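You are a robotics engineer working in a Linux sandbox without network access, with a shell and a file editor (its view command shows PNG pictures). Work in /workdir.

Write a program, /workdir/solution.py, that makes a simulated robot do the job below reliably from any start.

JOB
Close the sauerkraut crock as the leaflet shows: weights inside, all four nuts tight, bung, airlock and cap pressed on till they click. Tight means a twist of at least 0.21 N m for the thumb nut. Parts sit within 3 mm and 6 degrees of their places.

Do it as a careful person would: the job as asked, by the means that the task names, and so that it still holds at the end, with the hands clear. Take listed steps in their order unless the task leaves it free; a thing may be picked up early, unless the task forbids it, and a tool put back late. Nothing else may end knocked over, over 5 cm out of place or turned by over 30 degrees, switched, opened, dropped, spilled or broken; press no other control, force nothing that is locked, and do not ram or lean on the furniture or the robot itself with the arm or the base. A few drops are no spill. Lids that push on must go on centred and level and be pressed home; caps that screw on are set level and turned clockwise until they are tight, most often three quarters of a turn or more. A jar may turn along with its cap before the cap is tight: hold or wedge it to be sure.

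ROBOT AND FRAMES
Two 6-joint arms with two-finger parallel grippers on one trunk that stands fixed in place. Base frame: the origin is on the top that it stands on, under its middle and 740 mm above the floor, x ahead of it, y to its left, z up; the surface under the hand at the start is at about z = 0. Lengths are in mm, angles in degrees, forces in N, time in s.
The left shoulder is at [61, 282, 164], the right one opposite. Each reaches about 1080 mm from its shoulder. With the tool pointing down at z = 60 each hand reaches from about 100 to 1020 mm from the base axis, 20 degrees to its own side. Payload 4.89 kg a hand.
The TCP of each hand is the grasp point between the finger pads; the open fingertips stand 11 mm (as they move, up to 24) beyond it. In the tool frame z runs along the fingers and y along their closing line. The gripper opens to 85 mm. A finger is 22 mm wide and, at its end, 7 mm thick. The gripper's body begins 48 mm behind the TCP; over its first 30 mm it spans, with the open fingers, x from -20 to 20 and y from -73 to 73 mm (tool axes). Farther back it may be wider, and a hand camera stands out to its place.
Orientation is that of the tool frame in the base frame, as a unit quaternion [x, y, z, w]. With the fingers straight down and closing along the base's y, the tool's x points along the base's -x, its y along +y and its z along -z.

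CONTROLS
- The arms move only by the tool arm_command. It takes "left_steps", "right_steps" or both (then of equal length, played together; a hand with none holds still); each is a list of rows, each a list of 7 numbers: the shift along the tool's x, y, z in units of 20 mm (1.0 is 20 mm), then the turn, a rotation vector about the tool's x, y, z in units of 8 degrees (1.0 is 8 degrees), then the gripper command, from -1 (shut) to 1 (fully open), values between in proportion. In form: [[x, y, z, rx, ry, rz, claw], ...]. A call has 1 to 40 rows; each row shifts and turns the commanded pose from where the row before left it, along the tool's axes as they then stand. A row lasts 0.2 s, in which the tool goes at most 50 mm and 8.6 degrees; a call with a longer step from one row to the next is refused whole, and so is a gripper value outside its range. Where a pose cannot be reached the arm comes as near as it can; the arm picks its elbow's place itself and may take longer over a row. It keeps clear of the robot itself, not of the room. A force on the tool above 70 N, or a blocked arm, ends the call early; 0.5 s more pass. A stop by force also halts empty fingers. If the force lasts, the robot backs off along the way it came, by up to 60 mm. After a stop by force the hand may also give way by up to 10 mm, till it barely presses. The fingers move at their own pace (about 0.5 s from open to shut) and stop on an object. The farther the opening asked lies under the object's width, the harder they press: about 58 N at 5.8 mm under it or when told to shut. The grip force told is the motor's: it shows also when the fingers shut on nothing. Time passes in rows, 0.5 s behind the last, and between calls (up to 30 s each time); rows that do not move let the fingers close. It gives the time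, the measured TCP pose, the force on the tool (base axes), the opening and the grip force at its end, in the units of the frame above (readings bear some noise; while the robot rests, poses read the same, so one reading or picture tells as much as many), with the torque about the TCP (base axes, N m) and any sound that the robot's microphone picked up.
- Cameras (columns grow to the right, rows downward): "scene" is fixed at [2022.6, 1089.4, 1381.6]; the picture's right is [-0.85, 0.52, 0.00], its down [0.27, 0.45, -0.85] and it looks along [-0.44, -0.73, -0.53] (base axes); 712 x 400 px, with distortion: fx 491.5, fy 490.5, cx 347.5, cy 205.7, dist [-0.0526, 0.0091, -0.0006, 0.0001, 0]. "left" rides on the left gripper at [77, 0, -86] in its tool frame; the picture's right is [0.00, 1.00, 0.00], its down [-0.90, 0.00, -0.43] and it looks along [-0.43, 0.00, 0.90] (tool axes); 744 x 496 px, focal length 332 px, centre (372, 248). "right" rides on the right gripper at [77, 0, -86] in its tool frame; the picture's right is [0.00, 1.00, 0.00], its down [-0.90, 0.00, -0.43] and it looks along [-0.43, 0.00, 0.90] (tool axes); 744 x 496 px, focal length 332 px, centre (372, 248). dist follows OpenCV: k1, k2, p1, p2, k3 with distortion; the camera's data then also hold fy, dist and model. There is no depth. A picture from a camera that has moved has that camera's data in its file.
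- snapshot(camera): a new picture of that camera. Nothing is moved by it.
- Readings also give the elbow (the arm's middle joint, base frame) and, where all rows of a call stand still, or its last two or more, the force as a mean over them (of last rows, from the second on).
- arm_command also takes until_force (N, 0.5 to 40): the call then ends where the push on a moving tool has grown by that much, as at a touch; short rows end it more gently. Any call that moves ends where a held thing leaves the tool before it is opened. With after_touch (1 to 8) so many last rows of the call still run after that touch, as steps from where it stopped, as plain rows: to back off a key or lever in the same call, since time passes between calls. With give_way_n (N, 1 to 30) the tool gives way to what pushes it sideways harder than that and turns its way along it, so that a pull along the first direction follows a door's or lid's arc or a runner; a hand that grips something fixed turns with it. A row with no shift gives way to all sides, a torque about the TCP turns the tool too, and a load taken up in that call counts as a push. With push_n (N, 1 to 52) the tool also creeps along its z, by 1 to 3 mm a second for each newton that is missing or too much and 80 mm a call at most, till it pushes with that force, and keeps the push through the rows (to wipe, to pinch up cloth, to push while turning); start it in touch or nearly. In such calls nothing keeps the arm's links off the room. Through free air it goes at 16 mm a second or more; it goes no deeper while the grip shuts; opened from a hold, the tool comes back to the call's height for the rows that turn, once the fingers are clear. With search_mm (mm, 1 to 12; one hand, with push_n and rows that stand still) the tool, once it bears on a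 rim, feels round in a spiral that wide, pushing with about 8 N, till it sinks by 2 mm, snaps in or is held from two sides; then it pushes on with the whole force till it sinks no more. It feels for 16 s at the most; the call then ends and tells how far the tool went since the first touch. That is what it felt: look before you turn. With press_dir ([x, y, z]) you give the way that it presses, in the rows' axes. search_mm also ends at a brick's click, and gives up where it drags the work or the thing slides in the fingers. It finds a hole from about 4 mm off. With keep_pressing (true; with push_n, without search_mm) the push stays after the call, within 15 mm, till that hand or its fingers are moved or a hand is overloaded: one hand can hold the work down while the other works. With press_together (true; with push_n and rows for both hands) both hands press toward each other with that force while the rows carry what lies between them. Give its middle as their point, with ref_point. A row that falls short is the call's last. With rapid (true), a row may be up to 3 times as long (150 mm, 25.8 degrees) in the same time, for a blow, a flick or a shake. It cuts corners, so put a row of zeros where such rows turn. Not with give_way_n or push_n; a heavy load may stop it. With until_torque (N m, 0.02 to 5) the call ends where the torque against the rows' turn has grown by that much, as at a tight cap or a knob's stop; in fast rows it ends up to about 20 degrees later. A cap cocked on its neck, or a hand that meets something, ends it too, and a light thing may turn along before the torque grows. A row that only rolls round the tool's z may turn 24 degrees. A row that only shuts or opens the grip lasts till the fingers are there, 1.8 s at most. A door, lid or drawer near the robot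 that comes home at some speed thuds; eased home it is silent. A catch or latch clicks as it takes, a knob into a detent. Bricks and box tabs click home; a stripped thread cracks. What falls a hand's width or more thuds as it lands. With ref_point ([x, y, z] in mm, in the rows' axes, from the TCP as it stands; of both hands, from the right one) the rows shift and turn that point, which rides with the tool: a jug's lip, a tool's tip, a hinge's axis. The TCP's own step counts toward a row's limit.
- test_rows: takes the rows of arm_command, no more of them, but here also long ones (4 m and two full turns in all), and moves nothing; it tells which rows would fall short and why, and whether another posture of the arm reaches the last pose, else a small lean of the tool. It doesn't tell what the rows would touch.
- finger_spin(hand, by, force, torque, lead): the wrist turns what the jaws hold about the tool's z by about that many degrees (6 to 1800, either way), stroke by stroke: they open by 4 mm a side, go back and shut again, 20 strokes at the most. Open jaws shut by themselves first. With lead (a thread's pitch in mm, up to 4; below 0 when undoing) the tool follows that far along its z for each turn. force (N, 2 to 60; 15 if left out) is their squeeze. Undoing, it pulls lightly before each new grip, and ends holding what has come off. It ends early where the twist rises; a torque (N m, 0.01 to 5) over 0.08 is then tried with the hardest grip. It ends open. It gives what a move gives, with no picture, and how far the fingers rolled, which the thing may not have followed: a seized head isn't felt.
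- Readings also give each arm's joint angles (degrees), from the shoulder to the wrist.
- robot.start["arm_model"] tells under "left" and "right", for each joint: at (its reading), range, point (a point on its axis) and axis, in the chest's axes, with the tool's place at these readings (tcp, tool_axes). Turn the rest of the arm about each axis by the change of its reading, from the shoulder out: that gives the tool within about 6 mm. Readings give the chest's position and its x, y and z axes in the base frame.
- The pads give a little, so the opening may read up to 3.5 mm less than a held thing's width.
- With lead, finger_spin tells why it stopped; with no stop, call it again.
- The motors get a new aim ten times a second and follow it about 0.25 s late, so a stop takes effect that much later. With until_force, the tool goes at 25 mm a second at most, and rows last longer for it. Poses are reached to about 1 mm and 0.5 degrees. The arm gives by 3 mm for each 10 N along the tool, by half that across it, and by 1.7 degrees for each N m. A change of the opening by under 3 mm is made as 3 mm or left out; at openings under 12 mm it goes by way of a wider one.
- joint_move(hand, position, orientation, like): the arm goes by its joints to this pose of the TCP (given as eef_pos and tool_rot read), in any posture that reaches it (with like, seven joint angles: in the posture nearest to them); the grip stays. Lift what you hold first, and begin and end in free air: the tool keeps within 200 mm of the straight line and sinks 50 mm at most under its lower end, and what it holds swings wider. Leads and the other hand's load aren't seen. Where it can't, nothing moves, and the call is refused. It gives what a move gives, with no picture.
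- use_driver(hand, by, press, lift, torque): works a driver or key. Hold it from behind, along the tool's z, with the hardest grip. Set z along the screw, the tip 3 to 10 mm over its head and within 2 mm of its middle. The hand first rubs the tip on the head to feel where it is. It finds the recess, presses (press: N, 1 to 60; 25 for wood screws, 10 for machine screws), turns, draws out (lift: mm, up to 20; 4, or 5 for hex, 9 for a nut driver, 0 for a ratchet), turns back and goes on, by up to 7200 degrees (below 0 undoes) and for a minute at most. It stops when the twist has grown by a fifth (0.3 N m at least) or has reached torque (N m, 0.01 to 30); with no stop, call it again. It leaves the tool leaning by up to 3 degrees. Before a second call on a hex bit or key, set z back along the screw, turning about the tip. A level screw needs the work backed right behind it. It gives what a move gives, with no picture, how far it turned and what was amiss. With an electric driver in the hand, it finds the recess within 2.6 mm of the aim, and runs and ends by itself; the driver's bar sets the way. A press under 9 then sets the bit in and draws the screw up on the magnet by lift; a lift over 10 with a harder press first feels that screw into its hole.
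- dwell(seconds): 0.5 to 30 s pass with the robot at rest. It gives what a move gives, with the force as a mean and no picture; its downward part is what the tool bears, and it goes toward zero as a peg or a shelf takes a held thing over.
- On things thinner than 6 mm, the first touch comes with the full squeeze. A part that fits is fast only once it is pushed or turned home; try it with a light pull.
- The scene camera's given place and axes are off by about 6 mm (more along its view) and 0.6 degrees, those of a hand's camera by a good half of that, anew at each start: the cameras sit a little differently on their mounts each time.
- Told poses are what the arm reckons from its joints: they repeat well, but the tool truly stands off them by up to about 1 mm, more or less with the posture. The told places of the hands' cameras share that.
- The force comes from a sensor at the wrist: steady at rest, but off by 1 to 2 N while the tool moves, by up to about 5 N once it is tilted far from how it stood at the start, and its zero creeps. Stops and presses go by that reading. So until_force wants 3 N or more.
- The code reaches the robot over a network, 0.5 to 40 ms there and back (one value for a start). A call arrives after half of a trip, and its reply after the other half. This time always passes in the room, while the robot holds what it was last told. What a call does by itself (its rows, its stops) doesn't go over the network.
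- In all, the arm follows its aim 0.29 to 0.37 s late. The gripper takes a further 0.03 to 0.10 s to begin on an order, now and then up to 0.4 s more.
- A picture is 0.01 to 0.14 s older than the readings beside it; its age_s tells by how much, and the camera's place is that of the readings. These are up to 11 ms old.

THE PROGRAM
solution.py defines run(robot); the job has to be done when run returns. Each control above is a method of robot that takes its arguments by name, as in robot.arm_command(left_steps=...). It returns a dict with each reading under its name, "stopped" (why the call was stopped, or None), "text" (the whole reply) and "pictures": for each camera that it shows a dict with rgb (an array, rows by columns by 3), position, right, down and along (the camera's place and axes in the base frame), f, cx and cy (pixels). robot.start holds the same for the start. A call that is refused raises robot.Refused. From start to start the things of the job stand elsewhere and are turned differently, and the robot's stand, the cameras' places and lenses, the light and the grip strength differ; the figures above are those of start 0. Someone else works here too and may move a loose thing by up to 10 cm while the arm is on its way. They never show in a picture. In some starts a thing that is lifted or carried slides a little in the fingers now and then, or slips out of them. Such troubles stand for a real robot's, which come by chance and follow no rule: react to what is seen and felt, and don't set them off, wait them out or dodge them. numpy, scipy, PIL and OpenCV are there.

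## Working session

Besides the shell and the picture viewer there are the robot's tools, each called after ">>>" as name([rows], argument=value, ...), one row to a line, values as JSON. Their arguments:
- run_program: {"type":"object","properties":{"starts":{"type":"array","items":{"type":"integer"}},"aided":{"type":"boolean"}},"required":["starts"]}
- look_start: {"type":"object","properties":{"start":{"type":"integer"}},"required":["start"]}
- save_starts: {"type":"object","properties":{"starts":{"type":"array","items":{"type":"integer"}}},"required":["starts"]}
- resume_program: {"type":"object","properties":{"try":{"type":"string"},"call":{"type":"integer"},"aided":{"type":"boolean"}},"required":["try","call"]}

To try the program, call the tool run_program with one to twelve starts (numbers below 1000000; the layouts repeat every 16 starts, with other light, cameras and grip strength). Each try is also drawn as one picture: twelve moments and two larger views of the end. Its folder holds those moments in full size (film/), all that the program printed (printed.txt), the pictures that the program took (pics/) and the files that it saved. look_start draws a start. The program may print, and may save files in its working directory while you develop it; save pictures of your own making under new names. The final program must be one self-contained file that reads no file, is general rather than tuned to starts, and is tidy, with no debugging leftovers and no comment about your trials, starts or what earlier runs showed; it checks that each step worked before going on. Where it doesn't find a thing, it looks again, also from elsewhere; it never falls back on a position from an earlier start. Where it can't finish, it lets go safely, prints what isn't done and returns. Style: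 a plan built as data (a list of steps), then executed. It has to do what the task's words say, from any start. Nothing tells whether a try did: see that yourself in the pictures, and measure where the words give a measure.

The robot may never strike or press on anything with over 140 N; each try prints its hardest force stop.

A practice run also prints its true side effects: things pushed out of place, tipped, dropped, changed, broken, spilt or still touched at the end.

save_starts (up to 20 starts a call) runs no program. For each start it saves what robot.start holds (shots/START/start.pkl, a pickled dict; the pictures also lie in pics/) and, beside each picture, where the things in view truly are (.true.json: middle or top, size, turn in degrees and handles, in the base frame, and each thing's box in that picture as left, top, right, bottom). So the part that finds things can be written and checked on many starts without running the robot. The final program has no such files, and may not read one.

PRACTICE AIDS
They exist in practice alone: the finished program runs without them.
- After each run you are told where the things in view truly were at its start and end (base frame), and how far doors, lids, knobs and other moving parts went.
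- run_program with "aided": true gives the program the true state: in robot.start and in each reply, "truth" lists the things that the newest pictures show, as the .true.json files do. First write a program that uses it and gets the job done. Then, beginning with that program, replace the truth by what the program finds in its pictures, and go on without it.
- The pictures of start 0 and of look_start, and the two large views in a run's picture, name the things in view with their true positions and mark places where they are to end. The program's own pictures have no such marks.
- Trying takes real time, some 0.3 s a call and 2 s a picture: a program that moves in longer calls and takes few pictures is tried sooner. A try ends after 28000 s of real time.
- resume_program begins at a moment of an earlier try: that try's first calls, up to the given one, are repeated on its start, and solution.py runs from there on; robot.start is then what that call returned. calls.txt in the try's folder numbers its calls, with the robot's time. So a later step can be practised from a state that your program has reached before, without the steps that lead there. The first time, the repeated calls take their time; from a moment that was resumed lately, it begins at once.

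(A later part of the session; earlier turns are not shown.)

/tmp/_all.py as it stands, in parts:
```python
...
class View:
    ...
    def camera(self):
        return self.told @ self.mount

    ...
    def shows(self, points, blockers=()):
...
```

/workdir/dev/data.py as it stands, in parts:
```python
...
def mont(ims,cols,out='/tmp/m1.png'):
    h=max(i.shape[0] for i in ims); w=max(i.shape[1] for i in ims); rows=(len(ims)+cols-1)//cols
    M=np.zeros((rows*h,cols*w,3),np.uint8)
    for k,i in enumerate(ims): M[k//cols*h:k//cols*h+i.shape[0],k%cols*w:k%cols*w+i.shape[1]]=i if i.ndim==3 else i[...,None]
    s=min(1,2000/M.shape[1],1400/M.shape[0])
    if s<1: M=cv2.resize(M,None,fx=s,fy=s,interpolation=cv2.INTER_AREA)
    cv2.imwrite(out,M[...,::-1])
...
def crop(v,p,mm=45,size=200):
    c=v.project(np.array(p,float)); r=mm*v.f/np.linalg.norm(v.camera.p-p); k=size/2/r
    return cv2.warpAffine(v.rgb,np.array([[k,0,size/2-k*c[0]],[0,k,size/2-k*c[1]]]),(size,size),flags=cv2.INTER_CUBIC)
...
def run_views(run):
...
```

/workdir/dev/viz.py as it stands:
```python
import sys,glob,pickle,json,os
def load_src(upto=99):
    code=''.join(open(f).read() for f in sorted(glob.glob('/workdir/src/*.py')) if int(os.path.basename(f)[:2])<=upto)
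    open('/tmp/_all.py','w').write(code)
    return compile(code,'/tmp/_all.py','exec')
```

```bash
cd /workdir; cat dev/t2.sh; for s in 48 53 54 57 61 63 50 59; do echo "=== $s"; grep -E "MISCHIEF|mischief|   S |setback|costs" runs/025_start$s/trace.txt | awk '/MISCHIEF/{f=1} f' | cut -c1-110 | head -40; done
```

```text
#!/bin/bash
# t2.sh run fromcall tocall
awk -v a=$2 -v b=$3 '{ if ($1 ~ /^[0-9]+$/) n=$1; if (n>=a && n<=b && $2!="snap") print }' /workdir/runs/$1/trace.txt | sed "s/arm_co //; s/_steps'//; s/'//g; s/stopped in row/STOP/; s/the force on the tool changed by as much as was asked.*/touch/; s/; the commanded pose.*//; s/until_force/uf/; s/ F=\[/ [/; s/, /,/g; s/ t=[0-9.]*//" | sed "s/stops so far[^|]*//" | cut -c1-${4:-150}
=== 48
>> MISCHIEF nut 125 from 60 cost inf
>> MISCHIEF nut 90 from 90 cost 11
>> MISCHIEF bung 125 from 60 cost inf
>> MISCHIEF float 90 from 30 cost 11
>> MISCHIEF cap 125 from 60 cost inf
>>    S cap [647.8 379.5   9.7] tilt 0 0.81
>>    S bung [445.9 201.5  15.5] tilt 0 0.78
>>    S float [623.4 291.   14.9] tilt 90 0.77
>>    S nut [546.3 275.4  14. ] tilt 0 0.76
>>    S nut [653.6 280.1  14. ] tilt 0 0.75
>>    S nut [400.7  54.6  10. ] tilt 0 0.71
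>>    S nut [543.8 413.4  14. ] tilt 0 0.70
>>    S cup [529.5 346.5  20.8] tilt 90 0.52
>>   costs [0.3]
>>   costs [0.4]
>>   costs [0.3]
>>   costs [2.7]
>>   costs [0.4]
>>   costs [10.9]
>>   costs [12.0]
>>   costs [12.0]
>>   costs [0.9]
=== 53
>> MISCHIEF nut 125 from 60 cost inf
>> MISCHIEF nut 60 from 90 cost 6
>> MISCHIEF bung 125 from 60 cost 6
>> MISCHIEF float 125 from 30 cost inf
>> MISCHIEF cap 125 from 60 cost inf
>>    S cap [647.  415.9   9.7] tilt 0 0.78
>>    S float [416.6 453.4  19.7] tilt 0 0.75
>>    S nut [509.6 235.3  14. ] tilt 0 0.68
>>    S nut [490.9 291.1  14. ] tilt 0 0.67
>>    S cup [563.8 448.8  20.8] tilt 90 0.61
>>    S nut [597.4 332.8  16.8] tilt 43 0.60
>>    S nut [639.4 173.4  10. ] tilt 0 0.62
>>    S bung [536.6 295.9  18.5] tilt 68 0.37
>>   costs [0.5]
>>   costs [0.3]
>>   costs [4.3]
>>   costs [4.7]
>>   costs [0.4]
>>   costs [7.4]
>>   setback: the fingers missed the bung
>>   costs [inf, 27.9]
>>   costs [11.8]
>>   setback: the bung is not where it was
>>   costs [9.4]
>>   costs [9.4]
>>   costs [10.8]
>>   setback: the cup is not where it was
>>   costs [16.9]
>>   setback: the cup does not go to its place
>>   costs [16.9]
>>   costs [0.6]
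>>   costs [0.8]
=== 54
>> MISCHIEF nut 125 from 60 cost inf
>> MISCHIEF nut 60 from 90 cost 6
>> MISCHIEF bung 125 from 60 cost inf
>> MISCHIEF float 125 from 30 cost inf
>> MISCHIEF cap 125 from 60 cost inf
>>    S nut [513.9 153.6  14. ] tilt 0 0.79
>>    S cap [640.7 336.2   9.7] tilt 0 0.76
>>    S float [480.8 396.9  19.7] tilt 0 0.70
>>    S nut [627.5 192.2  14. ] tilt 0 0.70
>>    S nut [641.8   6.8  10. ] tilt 0 0.65
>>    S nut [576.9 279.8  14. ] tilt 0 0.64
>>    S bung [451.  204.2  15.5] tilt 0 0.64
>>    S cup [439.5 259.7  20.8] tilt 90 0.53
>>   costs [0.5]
>>   costs [0.4]
>>   costs [0.3]
>>   costs [3.3]
>>   costs [0.4]
>>   costs [11.5]
>>   costs [0.7]
>>   costs [1.5]
=== 57
>> MISCHIEF nut 125 from 60 cost inf
>> MISCHIEF nut 60 from 90 cost 6
>> MISCHIEF bung 125 from 60 cost inf
>> MISCHIEF float 125 from 30 cost inf
>> MISCHIEF cap 125 from 60 cost inf
>>    S cap [640.5 395.    9.8] tilt 0 0.86
>>    S float [431.6 345.6  19.7] tilt 0 0.83
>>    S nut [528.4 220.6  14. ] tilt 0 0.80
>>    S nut [612.8 305.5  14. ] tilt 0 0.76
>>    S nut [474.6 204.2  14. ] tilt 0 0.73
>>    S bung [378.7 304.7  11.5] tilt 0 0.66
>>    S nut [588.2 172.5  12.8] tilt 43 0.62
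>>    S cup [536.6 464.8  20.8] tilt 90 0.46
>>   costs [0.3]
>>   setback: the fingers missed the nut
>>   costs [1.3]
>>   costs [0.3]
>>   costs [2.9]
>>   costs [4.3]
>>   costs [0.4]
>>   costs [10.8]
>>   costs [0.6]
>>   costs [0.8]
=== 61
>> MISCHIEF nut 125 from 60 cost inf
>> MISCHIEF nut 90 from 30 cost 11
>> MISCHIEF bung 125 from 60 cost inf
>> MISCHIEF float 125 from 30 cost inf
>> MISCHIEF cap 125 from 60 cost inf
>>    S cap [633.3 346.4   9.7] tilt 0 0.88
>>    S float [588.4 386.   19.7] tilt 0 0.83
>>    S nut [654.9  78.9  10. ] tilt 0 0.83
>>    S nut [607.2 181.8  14. ] tilt 0 0.82
>>    S bung [386.9 244.3  15.5] tilt 0 0.78
>>    S nut [640.8 -53.8  10. ] tilt 0 0.76
>>    S nut [511.5 255.4   6.8] tilt 2 0.54
>>    S cup [670.6 676.9  16.8] tilt 90 0.39
>>   costs [0.3]
>>   costs [0.4]
>>   costs [0.4]
>>   setback: the fingers missed the nut
>>   costs [3.1]
>>   costs [11.8]
>>   setback: the nut is not where it was
>>   costs [0.3]
>>   costs [0.3]
>>   costs [11.2]
>>   costs [0.7]
>>   costs [0.9]
=== 63
>> MISCHIEF nut 125 from 60 cost inf
>> MISCHIEF nut 60 from 90 cost 6
>> MISCHIEF bung 125 from 60 cost inf
>> MISCHIEF float 90 from 30 cost 11
>> MISCHIEF cap 125 from 60 cost inf
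>>    S bung [470.5 164.7  15.5] tilt 0 0.75
>>    S cap [641.  295.2   9.7] tilt 0 0.75
>>    S nut [415.6 184.8  14. ] tilt 0 0.74
>>    S float [588.  196.7  14.9] tilt 90 0.73
>>    S nut [522.6 102.4  14. ] tilt 0 0.70
>>    S nut [654.8 157.5  14. ] tilt 0 0.70
>>    S nut [548.4 277.7  14. ] tilt 0 0.65
>>    S cup [459.1 350.2  20.8] tilt 90 0.59
>>   costs [0.3]
>>   costs [0.4]
>>   costs [2.6]
>>   costs [0.3]
>>   costs [0.3]
>>   costs [12.0]
>>   costs [83.5, 16.8]
>>   costs [12.0]
>>   costs [18.5, 16.7]
>>   costs [12.0]
>>   costs [18.6, 16.7]
>>   setback: the float keeps looking different
>>   costs [12.0]
>>   costs [18.2, 16.7]
>>   costs [11.9]
>>   costs [3.1]
=== 50
>> MISCHIEF nut 125 from 60 cost inf
>> MISCHIEF nut 90 from 90 cost 11
>> MISCHIEF bung 125 from 60 cost inf
>> MISCHIEF float 125 from 30 cost inf
>> MISCHIEF cap 125 from 60 cost inf
>>    S float [566.9 252.   19.7] tilt 0 0.84
>>    S nut [629.4 397.   14. ] tilt 0 0.82
>>    S nut [637.8 217.5  14. ] tilt 0 0.79
>>    S nut [545.2 377.4  14. ] tilt 0 0.76
>>    S cap [665.  342.6   9.8] tilt 0 0.76
>>    S nut [649.2  89.3  10. ] tilt 0 0.73
>>    S bung [353.  200.4  11.5] tilt 0 0.72
>>    S cup [468.3 377.4  20.8] tilt 90 0.46
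>>   costs [0.3]
>>   costs [0.4]
>>   costs [0.3]
>>   costs [0.5]
>>   costs [0.3]
>>   costs [11.5]
>>   costs [0.7]
>>   costs [0.9]
=== 59
>> MISCHIEF nut 125 from 60 cost inf
>> MISCHIEF nut 60 from 90 cost 6
>> MISCHIEF bung 125 from 60 cost inf
>> MISCHIEF float 90 from 30 cost 11
>> MISCHIEF cap 125 from 60 cost inf
>>    S cap [640.3 446.4   7.1] tilt 1 0.86
>>    S bung [410.8 269.   15.5] tilt 0 0.69
>>    S nut [550.8 389.9  14. ] tilt 0 0.66
>>    S nut [620.6 305.4  14. ] tilt 0 0.63
>>    S float [551.3 453.8  14.9] tilt 90 0.63
>>    S cup [493.7 514.8  20.8] tilt 90 0.55
>>    S nut [535.5 308.8  18.7] tilt 90 0.55
>>    S nut [639.4 360.4  14. ] tilt 0 0.54
>>   costs [11.4]
>>   costs [0.3]
>>   costs [0.3]
>>   costs [0.4]
>>   costs [0.4]
>>   costs [10.8]
>>   costs [11.7]
>>   costs [1.6]
```

```bash
cd /workdir; dev/t2.sh 025_start61 85 262 170 | grep -vE "^[0-9]+ \{(left|right): [0-9]+\} " | head -120
```

```text
      T thumb nut [395.0,390.0,63.0] yaw 101.0 tilt 0 z [53.0,73.0]
      T thumb nut [529.0,237.0,205.0] yaw 45.0 tilt 90 z [187.0,223.0]
      T thumb nut [529.0,237.0,47.0] yaw 45.0 tilt 90 z [29.0,65.0]
      T thumb nut [511.0,255.0,14.0] yaw 119.0 tilt 180 z [4.0,24.0]
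>> MISCHIEF bung 125 from 60 cost inf
>> MISCHIEF float 125 from 30 cost inf
>> MISCHIEF cap 125 from 60 cost inf
>>   leaflet [204.3   5.5  -0. ] -4.8 (0.74)
>>    S cap [633.3 346.4   9.7] tilt 0 0.88
>>    S float [588.4 386.   19.7] tilt 0 0.83
>>    S nut [654.9  78.9  10. ] tilt 0 0.83
>>    S nut [607.2 181.8  14. ] tilt 0 0.82
>>    S bung [386.9 244.3  15.5] tilt 0 0.78
>>    S nut [640.8 -53.8  10. ] tilt 0 0.76
>>    S nut [511.5 255.4   6.8] tilt 2 0.54
>>    S cup [670.6 676.9  16.8] tilt 90 0.39
==== step 5 at call 116
>> nut 0
>>   costs [0.3]
120 {left: 20,uf: 8} p=[607.2,181.2,106.9] w=85.2 g=0.1 [0.3,0.4,0.1] 
>>   recognised [607.2 182.    4. ] tilt 0 (0.82)
124 {left: 18,uf: 5} p=[607.2,181.5,36.4] w=40.0 g=0.1 [0.1,0.0,-0.2] 
>>   in hand [ 0.3 -0.8 -0.  -0.   0.   0.3] (0.70)
127 {left: 4,uf: 20} p=[607.2,181.5,55.7] w=29.6 g=46.3 [0.6,-0.1,-0.7] 
      T thumb nut [607.0,182.0,33.0] yaw 146.0 tilt 1 z [23.0,43.0]
      T thumb nut [607.0,182.0,83.0] yaw 146.0 tilt 1 z [73.0,94.0]
      T thumb nut [463.0,72.0,231.0] yaw 93.0 tilt 0 z [221.0,241.0]
      T thumb nut [434.0,88.0,191.0] yaw 93.0 tilt 0 z [181.0,201.0]
>>   in hand [-0.  -0.  -0.2  0.   0.  -0. ] (0.79)
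>>   track lid [0.4 0.2 0.3] (0.56) 1
134 {left: 6,uf: 4} p=[432.8,88.6,195.9] w=29.6 g=45.4 [0.2,0.1,-0.5] 
      T thumb nut [433.0,89.0,173.0] yaw 93.0 tilt 0 z [163.0,183.0]
135 {left: 7,uf: 4} p=[433.4,88.6,187.4] w=29.6 g=45.9 [0.7,-0.1,0.6] STOP 6 (left hand): touch
      T thumb nut [433.0,89.0,165.0] yaw 93.0 tilt 0 z [155.0,175.0]
>>   touch at [ 0.1 -0.1 -0.5]
136 {left: 8,push_n: 10} p=[433.4,88.6,187.4] w=29.6 g=45.7 [-0.8,0.8,7.8] 
>>   pushed to -0.5
>>   track lid [-0.2  0.1  0. ] (0.60) 1
>>   nut: off by [ 0.3  0.2 -0.8],tilt 0.0,turn 0.0 (0.73)
==== step 6 at call 143
>> nut 1
>>   costs [0.4]
146 {left: 22,uf: 8} p=[654.8,78.2,102.0] w=85.2 g=0.0 [-0.1,0.3,-0.2] 
>>   recognised [654.5  79.5  -0. ] tilt 0 (0.78)
150 {left: 18,uf: 5} p=[655.3,79.0,33.1] w=40.0 g=0.2 [0.6,0.4,0.0] 
>>   in hand [ 0.1  0.3 -0.   0.   0.   0.6] (0.65)
153 {left: 4,uf: 20} p=[654.1,79.4,51.1] w=29.6 g=45.9 [0.4,0.0,-0.8] 
      T thumb nut [653.0,80.0,28.0] yaw 159.0 tilt 0 z [18.0,38.0]
      T thumb nut [653.0,81.0,78.0] yaw 159.0 tilt 0 z [68.0,88.0]
      T thumb nut [577.0,-51.0,239.0] yaw 153.0 tilt 0 z [229.0,249.0]
      T thumb nut [559.0,-22.0,199.0] yaw 153.0 tilt 0 z [189.0,210.0]
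>>   in hand [ 0.  -0.  -0.1  0.   0.  -0. ] (0.79)
>>   track lid [ 0.  -0.2 -0.1] (0.62) 1
160 {left: 9,uf: 4} p=[560.0,-23.1,196.6] w=29.6 g=46.4 [0.4,0.2,-0.3] 
      T thumb nut [559.0,-22.0,174.0] yaw 153.0 tilt 0 z [164.0,184.0]
161 {left: 7,uf: 4} p=[559.4,-23.4,187.6] w=29.6 g=45.6 [0.5,-0.3,0.1] STOP 7 (left hand): touch
      T thumb nut [559.0,-23.0,165.0] yaw 153.0 tilt 0 z [155.0,175.0]
>>   touch at [-0.1 -0.1 -0.8]
162 {left: 8,push_n: 10} p=[559.4,-23.4,187.6] w=29.6 g=45.9 [-1.7,1.4,10.5] 
>>   pushed to -0.8
>>   track lid [-0.  -0.1 -0. ] (0.54) 1
>>   nut: off by [ 0.   0.2 -0.8],tilt 0.0,turn 0.0 (0.83)
==== step 7 at call 169
>> nut 2
>>   costs [0.4]
173 {right: 22,uf: 8} p=[641.4,-54.3,102.4] w=85.2 g=0.1 [-0.1,0.3,0.7] 
>>   recognised [640.8 -53.    0. ] tilt 0 (0.76)
177 {right: 18,uf: 5} p=[641.5,-53.5,31.5] w=40.0 g=0.1 [0.1,0.2,0.6] 
      T thumb nut [624.0,22.0,10.0] yaw 171.0 tilt 0 z [0.0,20.0]
>>   setback: the fingers missed the nut
>>   leaflet [204.5   5.7  -0. ] -4.8 (0.75)
>>   nut: off by [ 184.    51.7 -155. ],tilt 0.0,turn 0.0 (0.77)
>>   nut: off by [ 332.1 -268.5 -152.4],tilt 90.0,turn 0.0 (0.39)
>>   costs [3.1]
209 {left: 23,uf: 8} p=[633.6,42.3,100.7] w=85.2 g=0.0 [0.1,0.2,-0.2] 
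>>   recognised [624.6  21.5   0. ] tilt 0 (0.68)
213 {left: 18,uf: 5} p=[626.0,24.5,33.4] w=40.0 g=0.1 [0.3,-0.1,-0.7] 
>>   in hand [ 0.6 -0.4 -0.   0.   0.  -0.6] (0.74)
216 {left: 5,uf: 20} p=[628.1,30.6,53.5] w=28.4 g=45.9 [0.6,0.2,-1.3] 
      T thumb nut [627.0,28.0,30.0] yaw 172.0 tilt 0 z [20.0,40.0]
      T thumb nut [631.0,40.0,78.0] yaw 172.0 tilt 0 z [68.0,88.0]
      T thumb nut [473.0,-36.0,231.0] yaw 93.0 tilt 0 z [221.0,241.0]
      T thumb nut [440.0,-30.0,199.0] yaw 93.0 tilt 0 z [188.0,209.0]
>>   in hand [ 0.   0.  -0.2 -0.   0.  -0. ] (0.85)
>>   track lid [-0.4 -0.1  0.1] (0.54) 1
223 {left: 9,uf: 4} p=[443.3,-31.6,197.2] w=28.4 g=45.7 [0.4,0.7,-0.6] 
      T thumb nut [440.0,-31.0,174.0] yaw 93.0 tilt 0 z [164.0,184.0]
224 {left: 7,uf: 4} p=[443.4,-31.2,193.1] w=28.4 g=46.3 [-0.2,0.7,-0.2] STOP 5 (left hand): touch
      T thumb nut [440.0,-30.0,170.0] yaw 93.0 tilt 0 z [160.0,180.0]
>>   touch at [ 0.5 -0.2  4.3]
225 {left: 8,push_n: 10} p=[443.4,-31.3,188.3] w=28.4 g=45.7 [-1.4,5.4,8.3] 
      T thumb nut [440.0,-30.0,165.0] yaw 93.0 tilt 0 z [155.0,175.0]
>>   pushed to -0.5
>>   track lid [0.  0.1 0.4] (0.55) 1
>>   nut: off by [-0.1  0.2 -0.9],tilt 0.0,turn 0.0 (0.81)
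==== step 8 at call 232
>> nut 3
>>   costs [11.8]
236 {right: 25,uf: 8} p=[777.9,-246.8,92.1] w=85.2 g=0.0 [-1.4,1.6,1.1] 
>>   recognised [ 659.7 -342.2    4. ] tilt 0 (0.08)
>>   setback: the nut is not where it was
>>   leaflet [204.6   5.6  -0. ] -4.8 (0.76)
>>   nut: off by [ -44.8  155.7 -151. ],tilt 0.0,turn 0.0 (0.33)
>>   costs [0.3]
```

```bash
cd /workdir; cat dev/data.py; dev/t2.sh 025_start63 290 420 170 | grep -vE "^[0-9]+ \{(left|right): [0-9]+\} " | head -90
```

```text
import sys; sys.path.insert(0,'/workdir/dev')
from viz import *
exec(load_src(int(os.environ.get('UPTO',99))))
def note(a): pass
np.set_printoptions(suppress=True,precision=1,linewidth=190)
def views_of(LOG):
    out=[]
    for tag,side,rgb,p,R,mp,mR,tp,tR,w in LOG:
        v=View(dict(rgb=rgb,position=p,right=R[:,0],down=R[:,1],along=R[:,2],f=332.,cx=372,cy=248),Pose(mp,mR),Pose(tp,tR),w); v.tag=tag; v.side=side; out.append(v)
    return out
def survey(s):
    LOG,T=pickle.load(open(glob.glob(f'/workdir/runs/01[56]_start{16+s}/log.pkl')[0],'rb'))
    return views_of(LOG),T
def mont(ims,cols,out='/tmp/m1.png'):
    h=max(i.shape[0] for i in ims); w=max(i.shape[1] for i in ims); rows=(len(ims)+cols-1)//cols
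    M=np.zeros((rows*h,cols*w,3),np.uint8)
    for k,i in enumerate(ims): M[k//cols*h:k//cols*h+i.shape[0],k%cols*w:k%cols*w+i.shape[1]]=i if i.ndim==3 else i[...,None]
    s=min(1,2000/M.shape[1],1400/M.shape[0])
    if s<1: M=cv2.resize(M,None,fx=s,fy=s,interpolation=cv2.INTER_AREA)
    cv2.imwrite(out,M[...,::-1])
def calibrated(s):
    f=f'/tmp/cache/cal{s}.pkl'
    V,T=survey(s)
    if not os.path.exists(f):
        c=[t for t in T if 'kraut' in t['name']][0]; M={}
        for side in ('left','right'):
            C=[v for v in V if v.side==side and v.tag=='cal']; m=mount_from_fingers(C[0])
            for v in C: v.mount=m
            m2,ck=calibrate(C,upright(*c['centre'][:2],0,c['yaw'])); M[side]=(m2.p,m2.R,m.p)
            print(s,side,m.p,Pose().twist_to(m2),ck.p-c['centre'],round(ck.yaw-c['yaw'],1))
        pickle.dump(M,open(f,'wb'))
    M=pickle.load(open(f,'rb'))
    for v in V: v.mount=Pose(*M[v.side][:2]); v.rough=Pose(M[v.side][2])
    return V,T
def crop(v,p,mm=45,size=200):
    c=v.project(np.array(p,float)); r=mm*v.f/np.linalg.norm(v.camera.p-p); k=size/2/r
    return cv2.warpAffine(v.rgb,np.array([[k,0,size/2-k*c[0]],[0,k,size/2-k*c[1]]]),(size,size),flags=cv2.INTER_CUBIC)
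def overlay(v,things,col=(0,255,0),im=None):
    im=v.rgb.copy() if im is None else im
    for t in things:
        pts,_=t.shape.contour(t.pose.inv()(v.camera.p)); P=t.pose(pts); P=P[v.shows(P)]
        for u in v.project(P): im[int(round(u[1])),int(round(u[0]))]=col
    return im
NAME={'kraut crock':'crock','crock leaflet':'leaflet','lid tray':'tray','airlock tray':'tray','stoneware weight':'weight','crock gasket':'gasket','crock lid':'lid','airlock cap':'cap','airlock float':'float','thumb nut':'nut','airlock cup':'cup','rubber bung':'bung'}
def run_views(run):
    out={}
    VV=pickle.load(open(f'/workdir/runs/{run}/views.pkl','rb'))
    FF=sorted(glob.glob(f'/workdir/runs/{run}/pics/*_left.png')+glob.glob(f'/workdir/runs/{run}/pics/*_right.png'),key=lambda f:int(os.path.basename(f).split('_')[0]))[-len(VV):]
    for (n,side,told,mount,tool,w,held),f in zip(VV,FF):
        assert side in f
        def mk(f=f,told=told,mount=mount,tool=tool,w=w,held=held,side=side):
            R=told[1]; v=View(dict(rgb=cv2.imread(f)[...,::-1],position=told[0],right=R[:,0],down=R[:,1],along=R[:,2],f=332.,cx=372,cy=248),Pose(*mount),Pose(*tool),w)
            v.side=side; v.held=held and Thing(held[0],v.tool@Pose(*held[1]).inv()); return v
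        mk.held=held and held[0]; out[n]=mk
    return out
def big(v,things,p,mm=30,size=480,cols=((0,255,0),(255,0,0))):
    c=v.project(np.array(p,float)); r=mm*v.f/np.linalg.norm(v.camera.p-p); k=size/2/r
    im=np.ascontiguousarray(crop(v,p,mm,size))
    for t,col in zip(things,cols):
        pts,_=t.shape.contour(t.pose.inv()(v.camera.p)); P=t.pose(pts)
        for u in (v.project(P)-c)*k+size/2: cv2.circle(im,(int(round(u[0])),int(round(u[1]))),1,col,-1)
    return im
def job_of(run,step):
    n,d=pickle.load(open(f'/workdir/runs/{run}/state.pkl','rb'))[step]
    class F: start=pickle.load(open('/workdir/shots/0/start.pkl','rb'))
    F.start.update(d['start']); job=Job(F); PL=[*WEIGHTS,GASKET,LID,*NUTS,BUNG,CUP,FLOAT,CAP]
    for a,e in zip(job.arms,d['arms']):
        a.mount,a.camera,a.opening=Pose(*e['mount']),Pose(*e['camera']),e['opening']
        a.pose=a.measured=pointing((290,310*a.sign,650)); a.q=a.chain.posture(a.pose); a.parked=a.bulk
    job.crock=Thing('crock',Pose(*d['crock'])); job.others=[Thing(k,Pose(*p),sc) for k,p,sc in d['others']]
    job.fitted={PL[i]:Thing(PL[i].kind,Pose(*p)) for i,p in d['fitted']}; job.calibrated=True
    return job
>>   in hand [ 2.3 -0.6  0.   0.   0.   0.5] (0.42)
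291 {right: 5,uf: 20} p=[425.0,358.0,52.5] w=33.2 g=60.4 [0.5,0.8,0.1] 
      T airlock cup [449.0,353.0,38.0] yaw -102.0 tilt 90 z [18.0,58.0]
      T airlock cup [424.0,358.0,81.0] yaw -102.0 tilt 90 z [61.0,101.0]
      T airlock cup [480.0,-52.0,243.0] yaw -69.0 tilt 1 z [206.0,281.0]
      T airlock cup [470.0,-36.0,233.0] yaw -69.0 tilt 1 z [195.0,271.0]
>>   in hand [ 0.  -0.   0.1  0.   0.  -0. ] (0.41)
>>   track lid [-0.2  0.1  0.2] (0.54) 1
298 {right: 9,uf: 4} p=[479.5,-48.6,236.9] w=33.2 g=60.4 [0.2,0.0,0.8] STOP 9 (right hand): touch
      T airlock cup [471.0,-37.0,213.0] yaw -68.0 tilt 1 z [175.0,251.0]
>>   touch at [ 0.7 -0.2 12.8]
299 {right: 8,push_n: 10} p=[479.3,-48.7,228.3] w=33.2 g=60.9 [0.1,0.5,0.2] 
      T airlock cup [471.0,-37.0,205.0] yaw -68.0 tilt 1 z [167.0,243.0]
>>   pushed to 4.2
300 {right: 8,push_n: 10,search_mm: 3} p=[477.8,-47.8,219.6] w=33.2 g=61.2 [0.8,0.4,7.4] the right tool went since the first touch: [-1.8,0.9,0.1]
      T airlock cup [470.0,-36.0,196.0] yaw -70.0 tilt 1 z [158.0,234.0]
>>   searched to [-1.   0.6 -4.5]
>>   track lid [-1.2  0.1 -0.5] (0.53) 1
>>   cup: off by [-0.1  0.4 -1.1],tilt 0.0,turn 0.0 (0.65)
310 {right: 1,uf: 8} p=[469.2,-35.3,304.4] w=85.2 g=0.0 [0.6,0.5,-0.7] 
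>>   track lid [-0.1 -0.2  0. ] (0.57) 1
>>   track cup [-0.9  0.  -0. ] (0.63) 1
314 {right: 18,uf: 4} p=[468.4,-36.2,257.3] w=23.6 g=0.6 [0.5,0.4,1.6] STOP 18 (right hand): touch
>>   met it at -1.8
315 {right: 8,push_n: 20} p=[469.5,-36.1,256.6] w=23.6 g=1.4 [-0.6,-0.1,20.9] 
316 {right: 8,push_n: 28} p=[468.9,-36.2,255.8] w=22.4 g=9.0 [-3.5,-3.0,27.6] heard: snap
>>   track lid [1.1 0.3 0.1] (0.53) 1
>>   cup: off by [-0.3 -0.1 -0. ],tilt 0.0,turn 0.0 (0.63)
>>   it clicked home
==== step 11 at call 322
>> put the float in the cup
>>   costs [83.5,16.8]
326 {left: 34,uf: 8} p=[605.6,195.9,101.8] w=85.2 g=0.0 [-0.3,0.9,-0.6] 
>>   recognised [571.9 197.1  14.9] tilt 90 (0.75)
330 {left: 18,uf: 5} p=[605.7,194.7,32.2] w=31.6 g=0.0 [0.0,1.0,-0.6] 
>>   in hand [ 0.3 -0.5 -0.   0.   0.   1.2] (0.51)
333 {left: 5,uf: 20} p=[605.6,194.6,53.1] w=20.4 g=60.8 [-0.1,0.5,-1.5] 
      T airlock float [586.0,197.0,35.0] yaw 81.0 tilt 88 z [21.0,50.0]
      T airlock float [587.0,196.0,85.0] yaw 81.0 tilt 88 z [71.0,100.0]
      T airlock float [590.0,198.0,268.0] yaw -4.0 tilt 88 z [253.0,283.0]
336 {left: 37,uf: 5} p=[590.4,180.0,101.1] w=20.4 g=61.1 [-0.3,0.9,-0.9] 
      T airlock float [590.0,199.0,83.0] yaw -2.0 tilt 89 z [69.0,98.0]
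337 {left: 25,uf: 4} p=[588.1,179.9,32.4] w=20.4 g=61.2 [0.1,1.1,0.4] STOP 25 (left hand): touch
      T airlock float [588.0,200.0,15.0] yaw -4.0 tilt 89 z [0.0,29.0]
>>   costs [12.0]
343 {left: 39,uf: 8} p=[588.6,135.9,91.1] w=84.8 g=0.1 [-1.6,0.5,-1.2] 
>>   recognised [589.4 183.5  14.9] tilt 90 (0.73)
>>   costs [18.5,16.7]
347 {left: 34,uf: 8} p=[589.5,216.0,101.5] w=84.8 g=0.2 [-0.4,0.8,-0.8] 
>>   recognised [589.3 214.3  14.9] tilt 90 (0.80)
>>   costs [12.0]
351 {left: 37,uf: 8} p=[588.5,137.7,90.7] w=84.8 g=0.1 [-1.7,0.2,-1.4] 
>>   recognised [589.2 183.5  14.9] tilt 90 (0.75)
>>   costs [18.6,16.7]
355 {left: 34,uf: 8} p=[588.6,216.6,101.7] w=84.8 g=0.1 [-0.4,0.8,-0.6] 
>>   recognised [589.2 214.4  14.9] tilt 90 (0.80)
>>   setback: the float keeps looking different
>>   leaflet [204.9  45.1   0. ] -2.6 (0.76)
>>   float: off by [ 118.8  233.3 -196.8],tilt 90.0,turn 0.0 (0.72)
>>   costs [12.0]
385 {left: 37,uf: 8} p=[585.9,133.3,91.1] w=84.8 g=0.1 [-1.9,-0.4,-1.6] 
>>   recognised [589.2 183.4  14.9] tilt 90 (0.75)
>>   costs [18.2,16.7]
389 {left: 34,uf: 8} p=[589.6,216.9,102.0] w=84.8 g=0.0 [-0.2,0.3,-1.2] 
>>   recognised [589.3 182.8  14.9] tilt 90 (0.82)
393 {left: 18,uf: 5} p=[588.9,216.5,33.3] w=32.0 g=0.2 [-0.5,0.5,-1.0] 
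>>   in hand [-0.4 -1.  -0.   0.  -0.  -1.8] (0.58)
396 {left: 4,uf: 20} p=[589.3,217.2,53.2] w=21.6 g=60.2 [-0.4,0.1,-1.4] 
      T airlock float [589.0,200.0,34.0] yaw -5.0 tilt 88 z [20.0,49.0]
      T airlock float [589.0,200.0,268.0] yaw 86.0 tilt 88 z [253.0,283.0]
399 {left: 37,uf: 5} p=[570.5,201.1,102.4] w=21.6 g=60.8 [-0.2,0.6,-1.2] 
      T airlock float [588.0,202.0,83.0] yaw 86.0 tilt 88 z [69.0,98.0]
400 {left: 25,uf: 4} p=[570.4,199.8,33.5] w=21.6 g=61.0 [-0.8,0.5,0.0] STOP 25 (left hand): touch
>>   costs [11.9]
406 {left: 39,uf: 8} p=[527.7,200.7,91.5] w=85.2 g=0.0 [-1.5,1.1,-0.1] 
>>   recognised [604.6 200.7  14.9] tilt 90 (0.78)
410 {left: 18,uf: 5} p=[559.9,199.9,30.7] w=31.6 g=0.1 [-1.4,1.4,-0.4] 
>>   in hand [ 3.2  0.4 -0.  -0.   0.   1. ] (0.74)
413 {left: 4,uf: 20} p=[550.0,199.5,47.3] w=21.6 g=61.0 [-1.2,1.2,-0.3] 
      T airlock float [578.0,201.0,31.0] yaw 89.0 tilt 89 z [16.0,46.0]
      T airlock float [553.0,201.0,74.0] yaw 89.0 tilt 89 z [59.0,88.0]
      T airlock float [479.0,-18.0,276.0] yaw 84.0 tilt 1 z [260.0,292.0]
      T airlock float [469.0,-33.0,264.0] yaw 84.0 tilt 1 z [249.0,280.0]
>>   in hand [ 0.  -0.   0.7  0.   0.  -0. ] (0.64)
>>   track lid [-0.5 -1.9  0.3] (0.52) 1
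>>   track cup [ 0.5  0.8 -1.5] (0.61) 1
      T airlock float [471.0,-35.0,264.0] yaw 84.0 tilt 1 z [249.0,280.0]
420 {left: 10,uf: 4} p=[477.5,-21.6,263.9] w=21.6 g=60.5 [1.6,0.9,0.2] 
      T airlock float [470.0,-35.0,235.0] yaw 85.0 tilt 1 z [219.0,250.0]
```

```bash
cd /workdir; export OMP_NUM_THREADS=1; cat > dev/t_ly.py <<'EOF'
from data import *
ims=[]
for run,p,calls in (('025_start63',(589,199,15),range(340,409)),):
    V=run_views(run)
    for n in calls:
        if n in V and not V[n].held:
            v=V[n]()
            if v.shows(np.array([p],float),v.hand)[0]:
                im=np.ascontiguousarray(crop(v,p,30,260)); cv2.putText(im,f'{n} {np.linalg.norm(v.camera.p-p):.0f}',(3,15),0,0.5,(255,255,0),1); ims.append(im)
mont(ims,6)
EOF
cd dev; python3 t_ly.py; cd ..; dev/t2.sh 025_start61 262 300 170 | grep -vE "^[0-9]+ \{(left|right): [0-9]+\} " | head -40; grep -h "T airlock float" runs/025_start{48,59}/trace.txt
```

```text
>>   nut: off by [ -44.8  155.7 -151. ],tilt 0.0,turn 0.0 (0.33)
>>   costs [0.3]
266 {left: 21,uf: 8} p=[506.8,250.1,106.0] w=85.2 g=0.1 [0.4,0.5,-0.7] 
>>   recognised [509.  254.9   4. ] tilt 0 (0.53)
270 {left: 18,uf: 5} p=[508.8,254.5,34.4] w=40.4 g=0.1 [0.5,0.4,-1.1] 
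>>   in hand [-1.2 -0.  -0.   0.  -0.   0.8] (0.55)
273 {left: 5,uf: 20} p=[508.8,254.6,55.6] w=29.6 g=46.0 [0.5,0.4,-1.4] 
      T thumb nut [511.0,255.0,34.0] yaw 119.0 tilt 180 z [24.0,45.0]
      T thumb nut [510.0,255.0,84.0] yaw 119.0 tilt 180 z [74.0,94.0]
      T thumb nut [584.0,77.0,238.0] yaw 92.0 tilt 180 z [228.0,248.0]
      T thumb nut [555.0,94.0,200.0] yaw 93.0 tilt 180 z [190.0,210.0]
>>   in hand [ 2.8 -1.7 -5.7 -0.  -0.  -0.4] (0.72)
>>   track lid [0.5 0.3 0.2] (0.52) 1
      T thumb nut [552.0,96.0,199.0] yaw 93.0 tilt 180 z [189.0,209.0]
280 {left: 7,uf: 4} p=[549.8,97.0,199.9] w=29.6 g=45.7 [0.5,0.0,-0.8] 
      T thumb nut [552.0,96.0,179.0] yaw 93.0 tilt 180 z [169.0,189.0]
281 {left: 7,uf: 4} p=[549.8,97.1,192.1] w=29.6 g=46.1 [0.7,0.2,-0.6] STOP 7 (left hand): touch
      T thumb nut [551.0,96.0,171.0] yaw 93.0 tilt 180 z [161.0,181.0]
>>   touch at [-0.   0.3 -0.1]
282 {left: 8,push_n: 10} p=[550.0,96.9,192.1] w=29.6 g=45.9 [-1.4,1.3,10.7] 
>>   pushed to -0.1
>>   track lid [ 0.  -0.1 -0. ] (0.55) 1
>>   nut: off by [ 0.4 -0.1 -0.5],tilt 0.0,turn 0.0 (0.78)
==== step 9 at call 289
>> press the bung into the lid
>>   costs [0.3]
292 {left: 20,uf: 8} p=[387.9,243.8,110.4] w=85.2 g=0.0 [-0.2,0.8,-0.9] 
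>>   recognised [386.9 244.5   4. ] tilt 0 (0.74)
296 {left: 18,uf: 5} p=[387.4,244.9,41.5] w=42.0 g=0.0 [-0.3,1.1,-1.2] 
>>   in hand [ 0.1  0.5  0.   0.  -0.   0.1] (0.73)
299 {left: 4,uf: 20} p=[386.5,244.4,60.8] w=28.4 g=12.4 [0.5,0.6,-1.7] 
      T rubber bung [386.0,244.0,35.0] yaw 23.0 tilt 1 z [23.0,46.0]
      T rubber bung [386.0,244.0,85.0] yaw 23.0 tilt 1 z [74.0,97.0]
      T airlock float [446.0, 423.0, 20.0] yaw -143.0 tilt 0 z [4.0, 35.0]
      T airlock float [441.0, 436.0, 33.0] yaw -143.0 tilt 1 z [17.0, 48.0]
      T airlock float [432.0, 470.0, 68.0] yaw -143.0 tilt 1 z [53.0, 84.0]
      T airlock float [597.0, 322.0, 204.0] yaw 135.0 tilt 90 z [189.0, 218.0]
      T airlock float [597.0, 324.0, 44.0] yaw 135.0 tilt 90 z [30.0, 58.0]
      T airlock float [624.0, 290.0, 15.0] yaw -46.0 tilt 90 z [0.0, 30.0]
      T airlock float [623.0, 292.0, 15.0] yaw -46.0 tilt 88 z [0.0, 29.0]
      T airlock float [618.0, 285.0, 33.0] yaw -43.0 tilt 89 z [19.0, 47.0]
      T airlock float [603.0, 265.0, 76.0] yaw -43.0 tilt 89 z [62.0, 90.0]
      T airlock float [528.0, 62.0, 274.0] yaw -29.0 tilt 0 z [258.0, 290.0]
      T airlock float [521.0, 48.0, 263.0] yaw -29.0 tilt 0 z [247.0, 278.0]
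      T airlock float [521.0, 47.0, 234.0] yaw -28.0 tilt 1 z [218.0, 250.0]
      T airlock float [521.0, 47.0, 224.0] yaw -28.0 tilt 1 z [209.0, 240.0]
      T airlock float [521.0, 46.0, 211.0] yaw -27.0 tilt 0 z [195.0, 226.0]
      T airlock float [438.0, 481.0, 20.0] yaw -71.0 tilt 0 z [4.0, 35.0]
      T airlock float [433.0, 468.0, 34.0] yaw -71.0 tilt 0 z [18.0, 49.0]
      T airlock float [421.0, 435.0, 69.0] yaw -71.0 tilt 0 z [53.0, 85.0]
      T airlock float [555.0, 454.0, 204.0] yaw 0.0 tilt 90 z [189.0, 219.0]
      T airlock float [555.0, 453.0, 47.0] yaw 0.0 tilt 90 z [31.0, 62.0]
      T airlock float [553.0, 455.0, 15.0] yaw -3.0 tilt 89 z [0.0, 30.0]
      T airlock float [552.0, 468.0, 26.0] yaw -5.0 tilt 88 z [11.0, 41.0]
      T airlock float [554.0, 504.0, 64.0] yaw -4.0 tilt 88 z [49.0, 78.0]
      T airlock float [582.0, 104.0, 328.0] yaw 169.0 tilt 2 z [312.0, 344.0]
      T airlock float [560.0, 118.0, 262.0] yaw 169.0 tilt 1 z [246.0, 278.0]
      T airlock float [560.0, 118.0, 233.0] yaw 169.0 tilt 1 z [217.0, 249.0]
      T airlock float [560.0, 118.0, 224.0] yaw 169.0 tilt 1 z [209.0, 240.0]
      T airlock float [560.0, 118.0, 211.0] yaw 171.0 tilt 0 z [195.0, 226.0]
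```

View /tmp/m1.png

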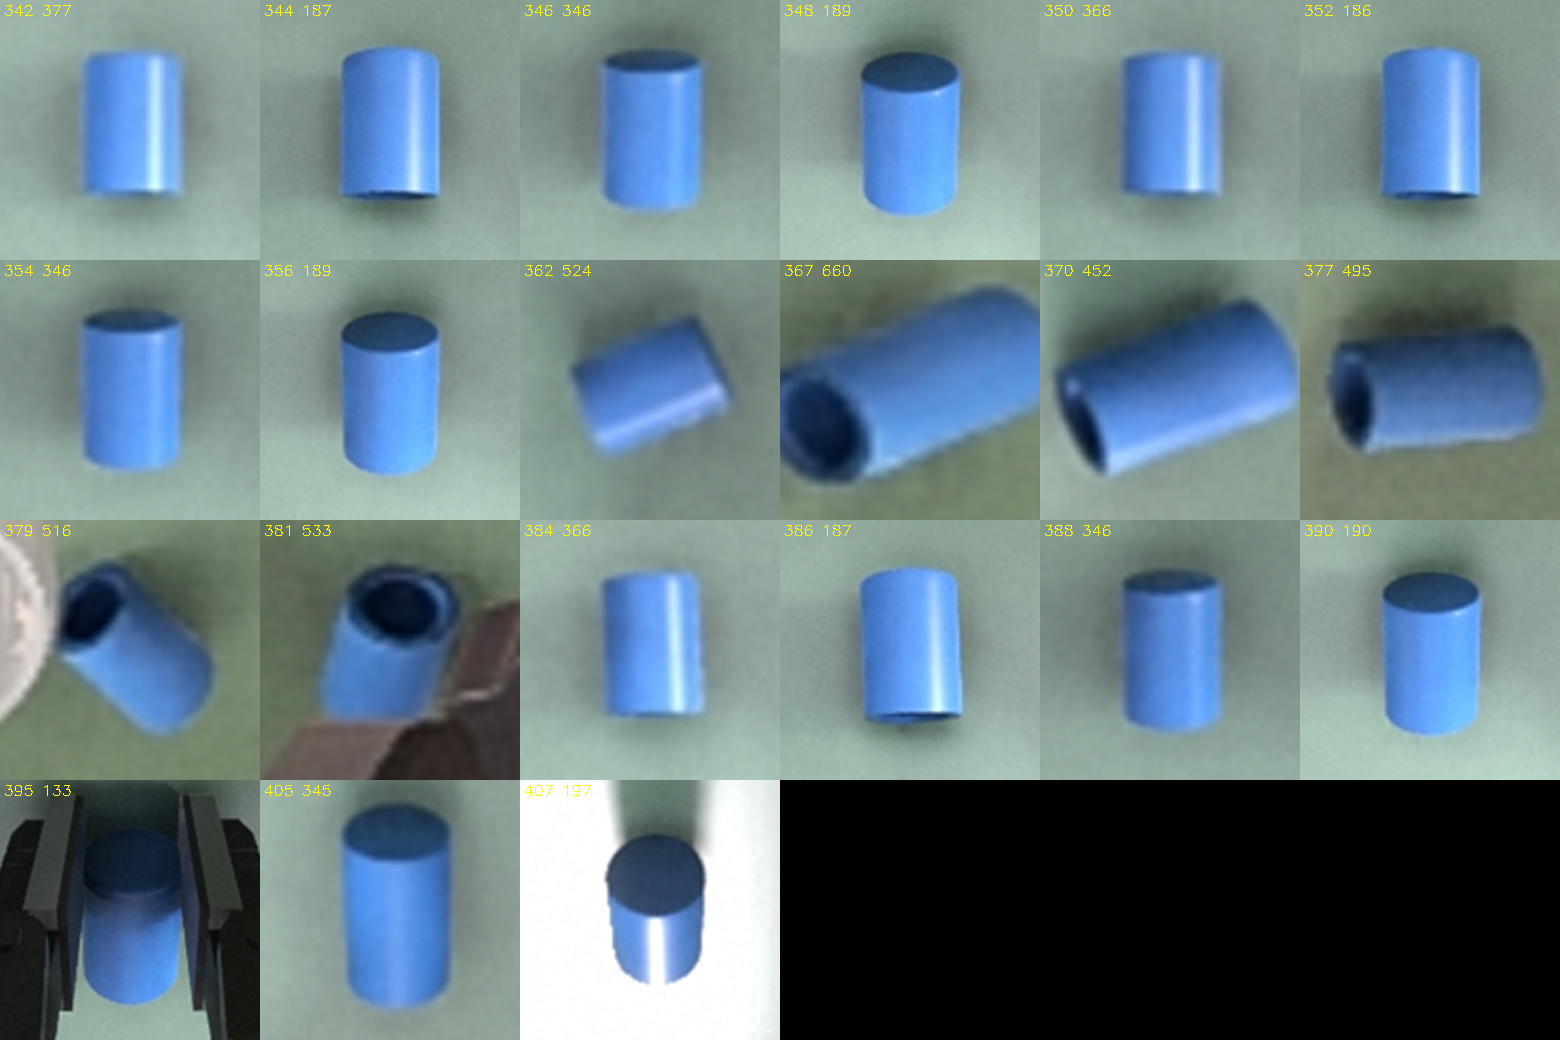

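```bash
cd /workdir; export OMP_NUM_THREADS=1; cat > dev/t_ly2.py <<'EOF'
from data import *
ims=[]
for run,p,calls in (('025_start61',(511,255,14),list(range(95,116))+list(range(238,273))),('025_start61',(551,96,171),range(283,289))):
    V=run_views(run)
    for n in calls:
        if n in V:
            v=V[n]()
            if v.shows(np.array([p],float),v.hand)[0] and np.linalg.norm(v.camera.p-p)<520:
                im=np.ascontiguousarray(crop(v,p,30,260)); cv2.putText(im,f'{n} {np.linalg.norm(v.camera.p-p):.0f}',(3,15),0,0.5,(255,255,0),1); ims.append(im)
mont(ims,6)
EOF
cd dev; python3 t_ly2.py; cd ..; dev/t2.sh 025_start53 250 470 170 | grep -vE "^[0-9]+ \{(left|right): [0-9]+\} " | head -90
```

```text
>>   track lid [-0.2  0.2 -0.2] (0.57) 1
>>   nut: off by [-0.7  0.5 -0.4],tilt 0.0,turn 0.0 (0.80)
==== step 9 at call 253
>> press the bung into the lid
>>   costs [7.4]
256 {left: 25,uf: 8} p=[563.4,235.2,92.8] w=85.2 g=0.1 [2.0,-0.1,0.4] 
>>   recognised [540.  291.3   4. ] tilt 0 (0.39)
260 {left: 18,uf: 5} p=[542.4,283.5,44.1] w=42.4 g=0.0 [2.3,0.0,0.4] 
>>   setback: the fingers missed the bung
>>   leaflet [180.5   8.   -0. ] 0.3 (0.77)
>>   bung: off by [ 101.6  210.5 -156.2],tilt 180.0,turn 0.0 (0.30)
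>>   costs [inf,27.9]
292 {left: 28,uf: 8} p=[488.9,330.6,81.3] w=85.2 g=0.1 [-0.1,-2.0,2.9] 
      T crock leaflet [183.0,8.0,133.0] yaw 89.0 tilt 0 z [0.0,265.0]
>>   recognised [539.8 291.4  28.1] tilt 179 (0.54)
296 {left: 18,uf: 5} p=[531.2,298.0,31.9] w=42.0 g=0.2 [-0.4,-2.2,2.4] 
>>   in hand [ 0.3  0.1  0.  -0.   0.   1.3] (0.64)
299 {left: 5,uf: 20} p=[518.3,306.4,46.6] w=26.8 g=13.1 [0.2,-1.9,1.8] 
      T rubber bung [527.0,300.0,30.0] yaw 71.0 tilt 180 z [18.0,42.0]
      T rubber bung [500.0,320.0,65.0] yaw 71.0 tilt 180 z [54.0,77.0]
      T rubber bung [543.0,297.0,215.0] yaw 90.0 tilt 91 z [195.0,235.0]
302 {left: 26,uf: 5} p=[558.6,297.5,101.4] w=26.8 g=13.5 [0.7,-0.1,-0.8] 
      T rubber bung [542.0,297.0,90.0] yaw 90.0 tilt 91 z [70.0,110.0]
303 {left: 25,uf: 4} p=[558.1,297.3,31.0] w=26.8 g=13.2 [1.6,0.0,0.4] STOP 25 (left hand): touch
      T rubber bung [541.0,297.0,20.0] yaw 90.0 tilt 90 z [0.0,39.0]
>>   costs [11.8]
309 {left: 29,uf: 8} p=[467.0,296.9,81.8] w=85.2 g=0.0 [0.2,-1.6,2.2] 
>>   recognised [651.5 247.2  14.2] tilt 68 (0.24)
>>   setback: the bung is not where it was
>>   leaflet [183.1   8.   -0. ] -0.4 (0.79)
>>   bung: off by [ 101.3  212.  -150.7],tilt 68.0,turn 0.0 (0.32)
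>>   costs [9.4]
339 {left: 25,uf: 8} p=[487.0,262.9,91.8] w=85.2 g=0.0 [1.2,-0.1,1.3] 
>>   recognised [552.9 302.7  14.2] tilt 68 (0.36)
>>   costs [9.4]
343 {left: 25,uf: 8} p=[480.3,276.0,92.9] w=85.2 g=0.1 [0.4,-1.0,1.6] 
>>   recognised [552.  301.8  14.2] tilt 68 (0.40)
347 {left: 18,uf: 5} p=[519.2,292.2,36.6] w=42.4 g=0.0 [0.5,-1.2,2.1] 
>>   in hand [-2.1 -1.6 -0.   0.  -0.  -3. ] (0.54)
350 {left: 4,uf: 20} p=[507.7,289.5,51.9] w=27.6 g=13.9 [0.9,-1.1,0.8] 
      T rubber bung [531.0,295.0,34.0] yaw 92.0 tilt 89 z [13.0,54.0]
      T rubber bung [502.0,285.0,73.0] yaw 92.0 tilt 89 z [53.0,94.0]
      T rubber bung [468.0,105.0,220.0] yaw 102.0 tilt 24 z [202.0,238.0]
      T rubber bung [442.0,86.0,198.0] yaw 102.0 tilt 24 z [180.0,215.0]
>>   in hand [-0.  -0.  -2.3  0.   0.   0. ] (0.52)
>>   track lid [ 0.2  0.2 -0.3] (0.62) 1
357 {left: 8,uf: 4} p=[448.6,91.3,205.8] w=31.6 g=43.2 [0.1,-0.1,0.7] STOP 8 (left hand): touch
      T rubber bung [442.0,87.0,176.0] yaw 101.0 tilt 23 z [159.0,194.0]
>>   touch at [0.  0.  9.1]
358 {left: 8,push_n: 10} p=[448.4,91.3,205.6] w=31.6 g=43.3 [-1.8,0.0,8.8] 
>>   pushed to 8.9
359 {left: 8,push_n: 10,search_mm: 3} p=[448.3,92.2,198.6] w=31.2 g=40.7 [1.8,-1.2,1.3] the left tool went since the first touch: [0.1,0.7,-7.0] | STOP 8 (left hand): it 
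      T rubber bung [439.0,87.0,169.0] yaw 100.0 tilt 8 z [155.0,184.0]
>>   searched to [-0.3  0.9  1.9]
      T rubber bung [439.0,87.0,167.0] yaw 98.0 tilt 0 z [155.0,178.0]
>>   track lid [-1.  -0.3 -0.6] (0.55) 1
>>   bung: off by [-0.1  0.  -0.2],tilt 0.0,turn 0.0 (0.81)
369 {left: 1,uf: 8} p=[438.8,86.6,249.0] w=85.2 g=0.0 [1.1,-0.3,0.0] 
>>   track lid [-0.1  0.   0.1] (0.51) 1
>>   track bung [-0.1  0.1  0.6] (0.80) 1
373 {left: 18,uf: 4} p=[438.3,86.8,202.6] w=12.0 g=0.0 [0.9,-0.1,1.3] STOP 18 (left hand): touch
>>   met it at -1.3
374 {left: 8,push_n: 20} p=[438.8,86.5,202.3] w=12.0 g=0.0 [-2.7,2.3,19.7] 
375 {left: 8,push_n: 28} p=[438.2,86.8,201.3] w=12.0 g=0.1 [-4.5,2.6,26.9] heard: snap
>>   track lid [ 0.1 -0.3  0. ] (0.54) 1
>>   bung: off by [0.  0.  1.2],tilt 0.0,turn 0.0 (0.79)
>>   it clicked home
==== step 10 at call 381
>> press the airlock cup into the bung
>>   costs [10.8]
384 {left: 28,uf: 8} p=[494.4,482.5,81.1] w=85.2 g=0.1 [-0.7,-2.2,2.3] 
      T airlock cup [485.0,462.0,21.0] yaw -89.0 tilt 90 z [-2.0,44.0]
>>   recognised [601.9 433.5  20.8] tilt 90 (0.29)
>>   setback: the cup is not where it was
>>   leaflet [183.5   7.5  -0. ] -0.5 (0.79)
>>   cup: off by [  35.5  374.3 -185.5],tilt 90.0,turn 0.0 (0.61)
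>>   costs [16.9]
414 {left: 27,uf: 8} p=[448.2,440.6,94.6] w=85.2 g=0.0 [1.3,-0.7,0.5] 
>>   recognised [524.5 462.5  20.8] tilt 90 (0.38)
418 {left: 18,uf: 5} p=[485.1,457.3,35.3] w=44.4 g=0.1 [1.1,-0.7,1.2] 
>>   in hand [ 3.9 -1.9  0.   0.   0.  -2. ] (0.33)
421 {left: 4,uf: 20} p=[475.4,453.5,51.8] w=33.6 g=55.0 [1.4,-0.9,0.8] 
      T airlock cup [475.0,457.0,37.0] yaw -92.0 tilt 89 z [13.0,61.0]
      T airlock cup [451.0,446.0,79.0] yaw -92.0 tilt 89 z [55.0,103.0]
      T airlock cup [447.0,104.0,246.0] yaw -74.0 tilt 2 z [207.0,284.0]
      T airlock cup [439.0,88.0,234.0] yaw -74.0 tilt 1 z [196.0,272.0]
>>   in hand [ 0.   0.   0.9 -0.  -0.  -0. ] (0.34)
>>   track lid [ 0.1  0.3 -0.3] (0.52) 1
428 {left: 8,uf: 4} p=[446.2,100.2,209.5] w=33.6 g=54.4 [0.8,-1.9,1.4] 
      T airlock cup [439.0,87.0,209.0] yaw -75.0 tilt 1 z [172.0,247.0]
```

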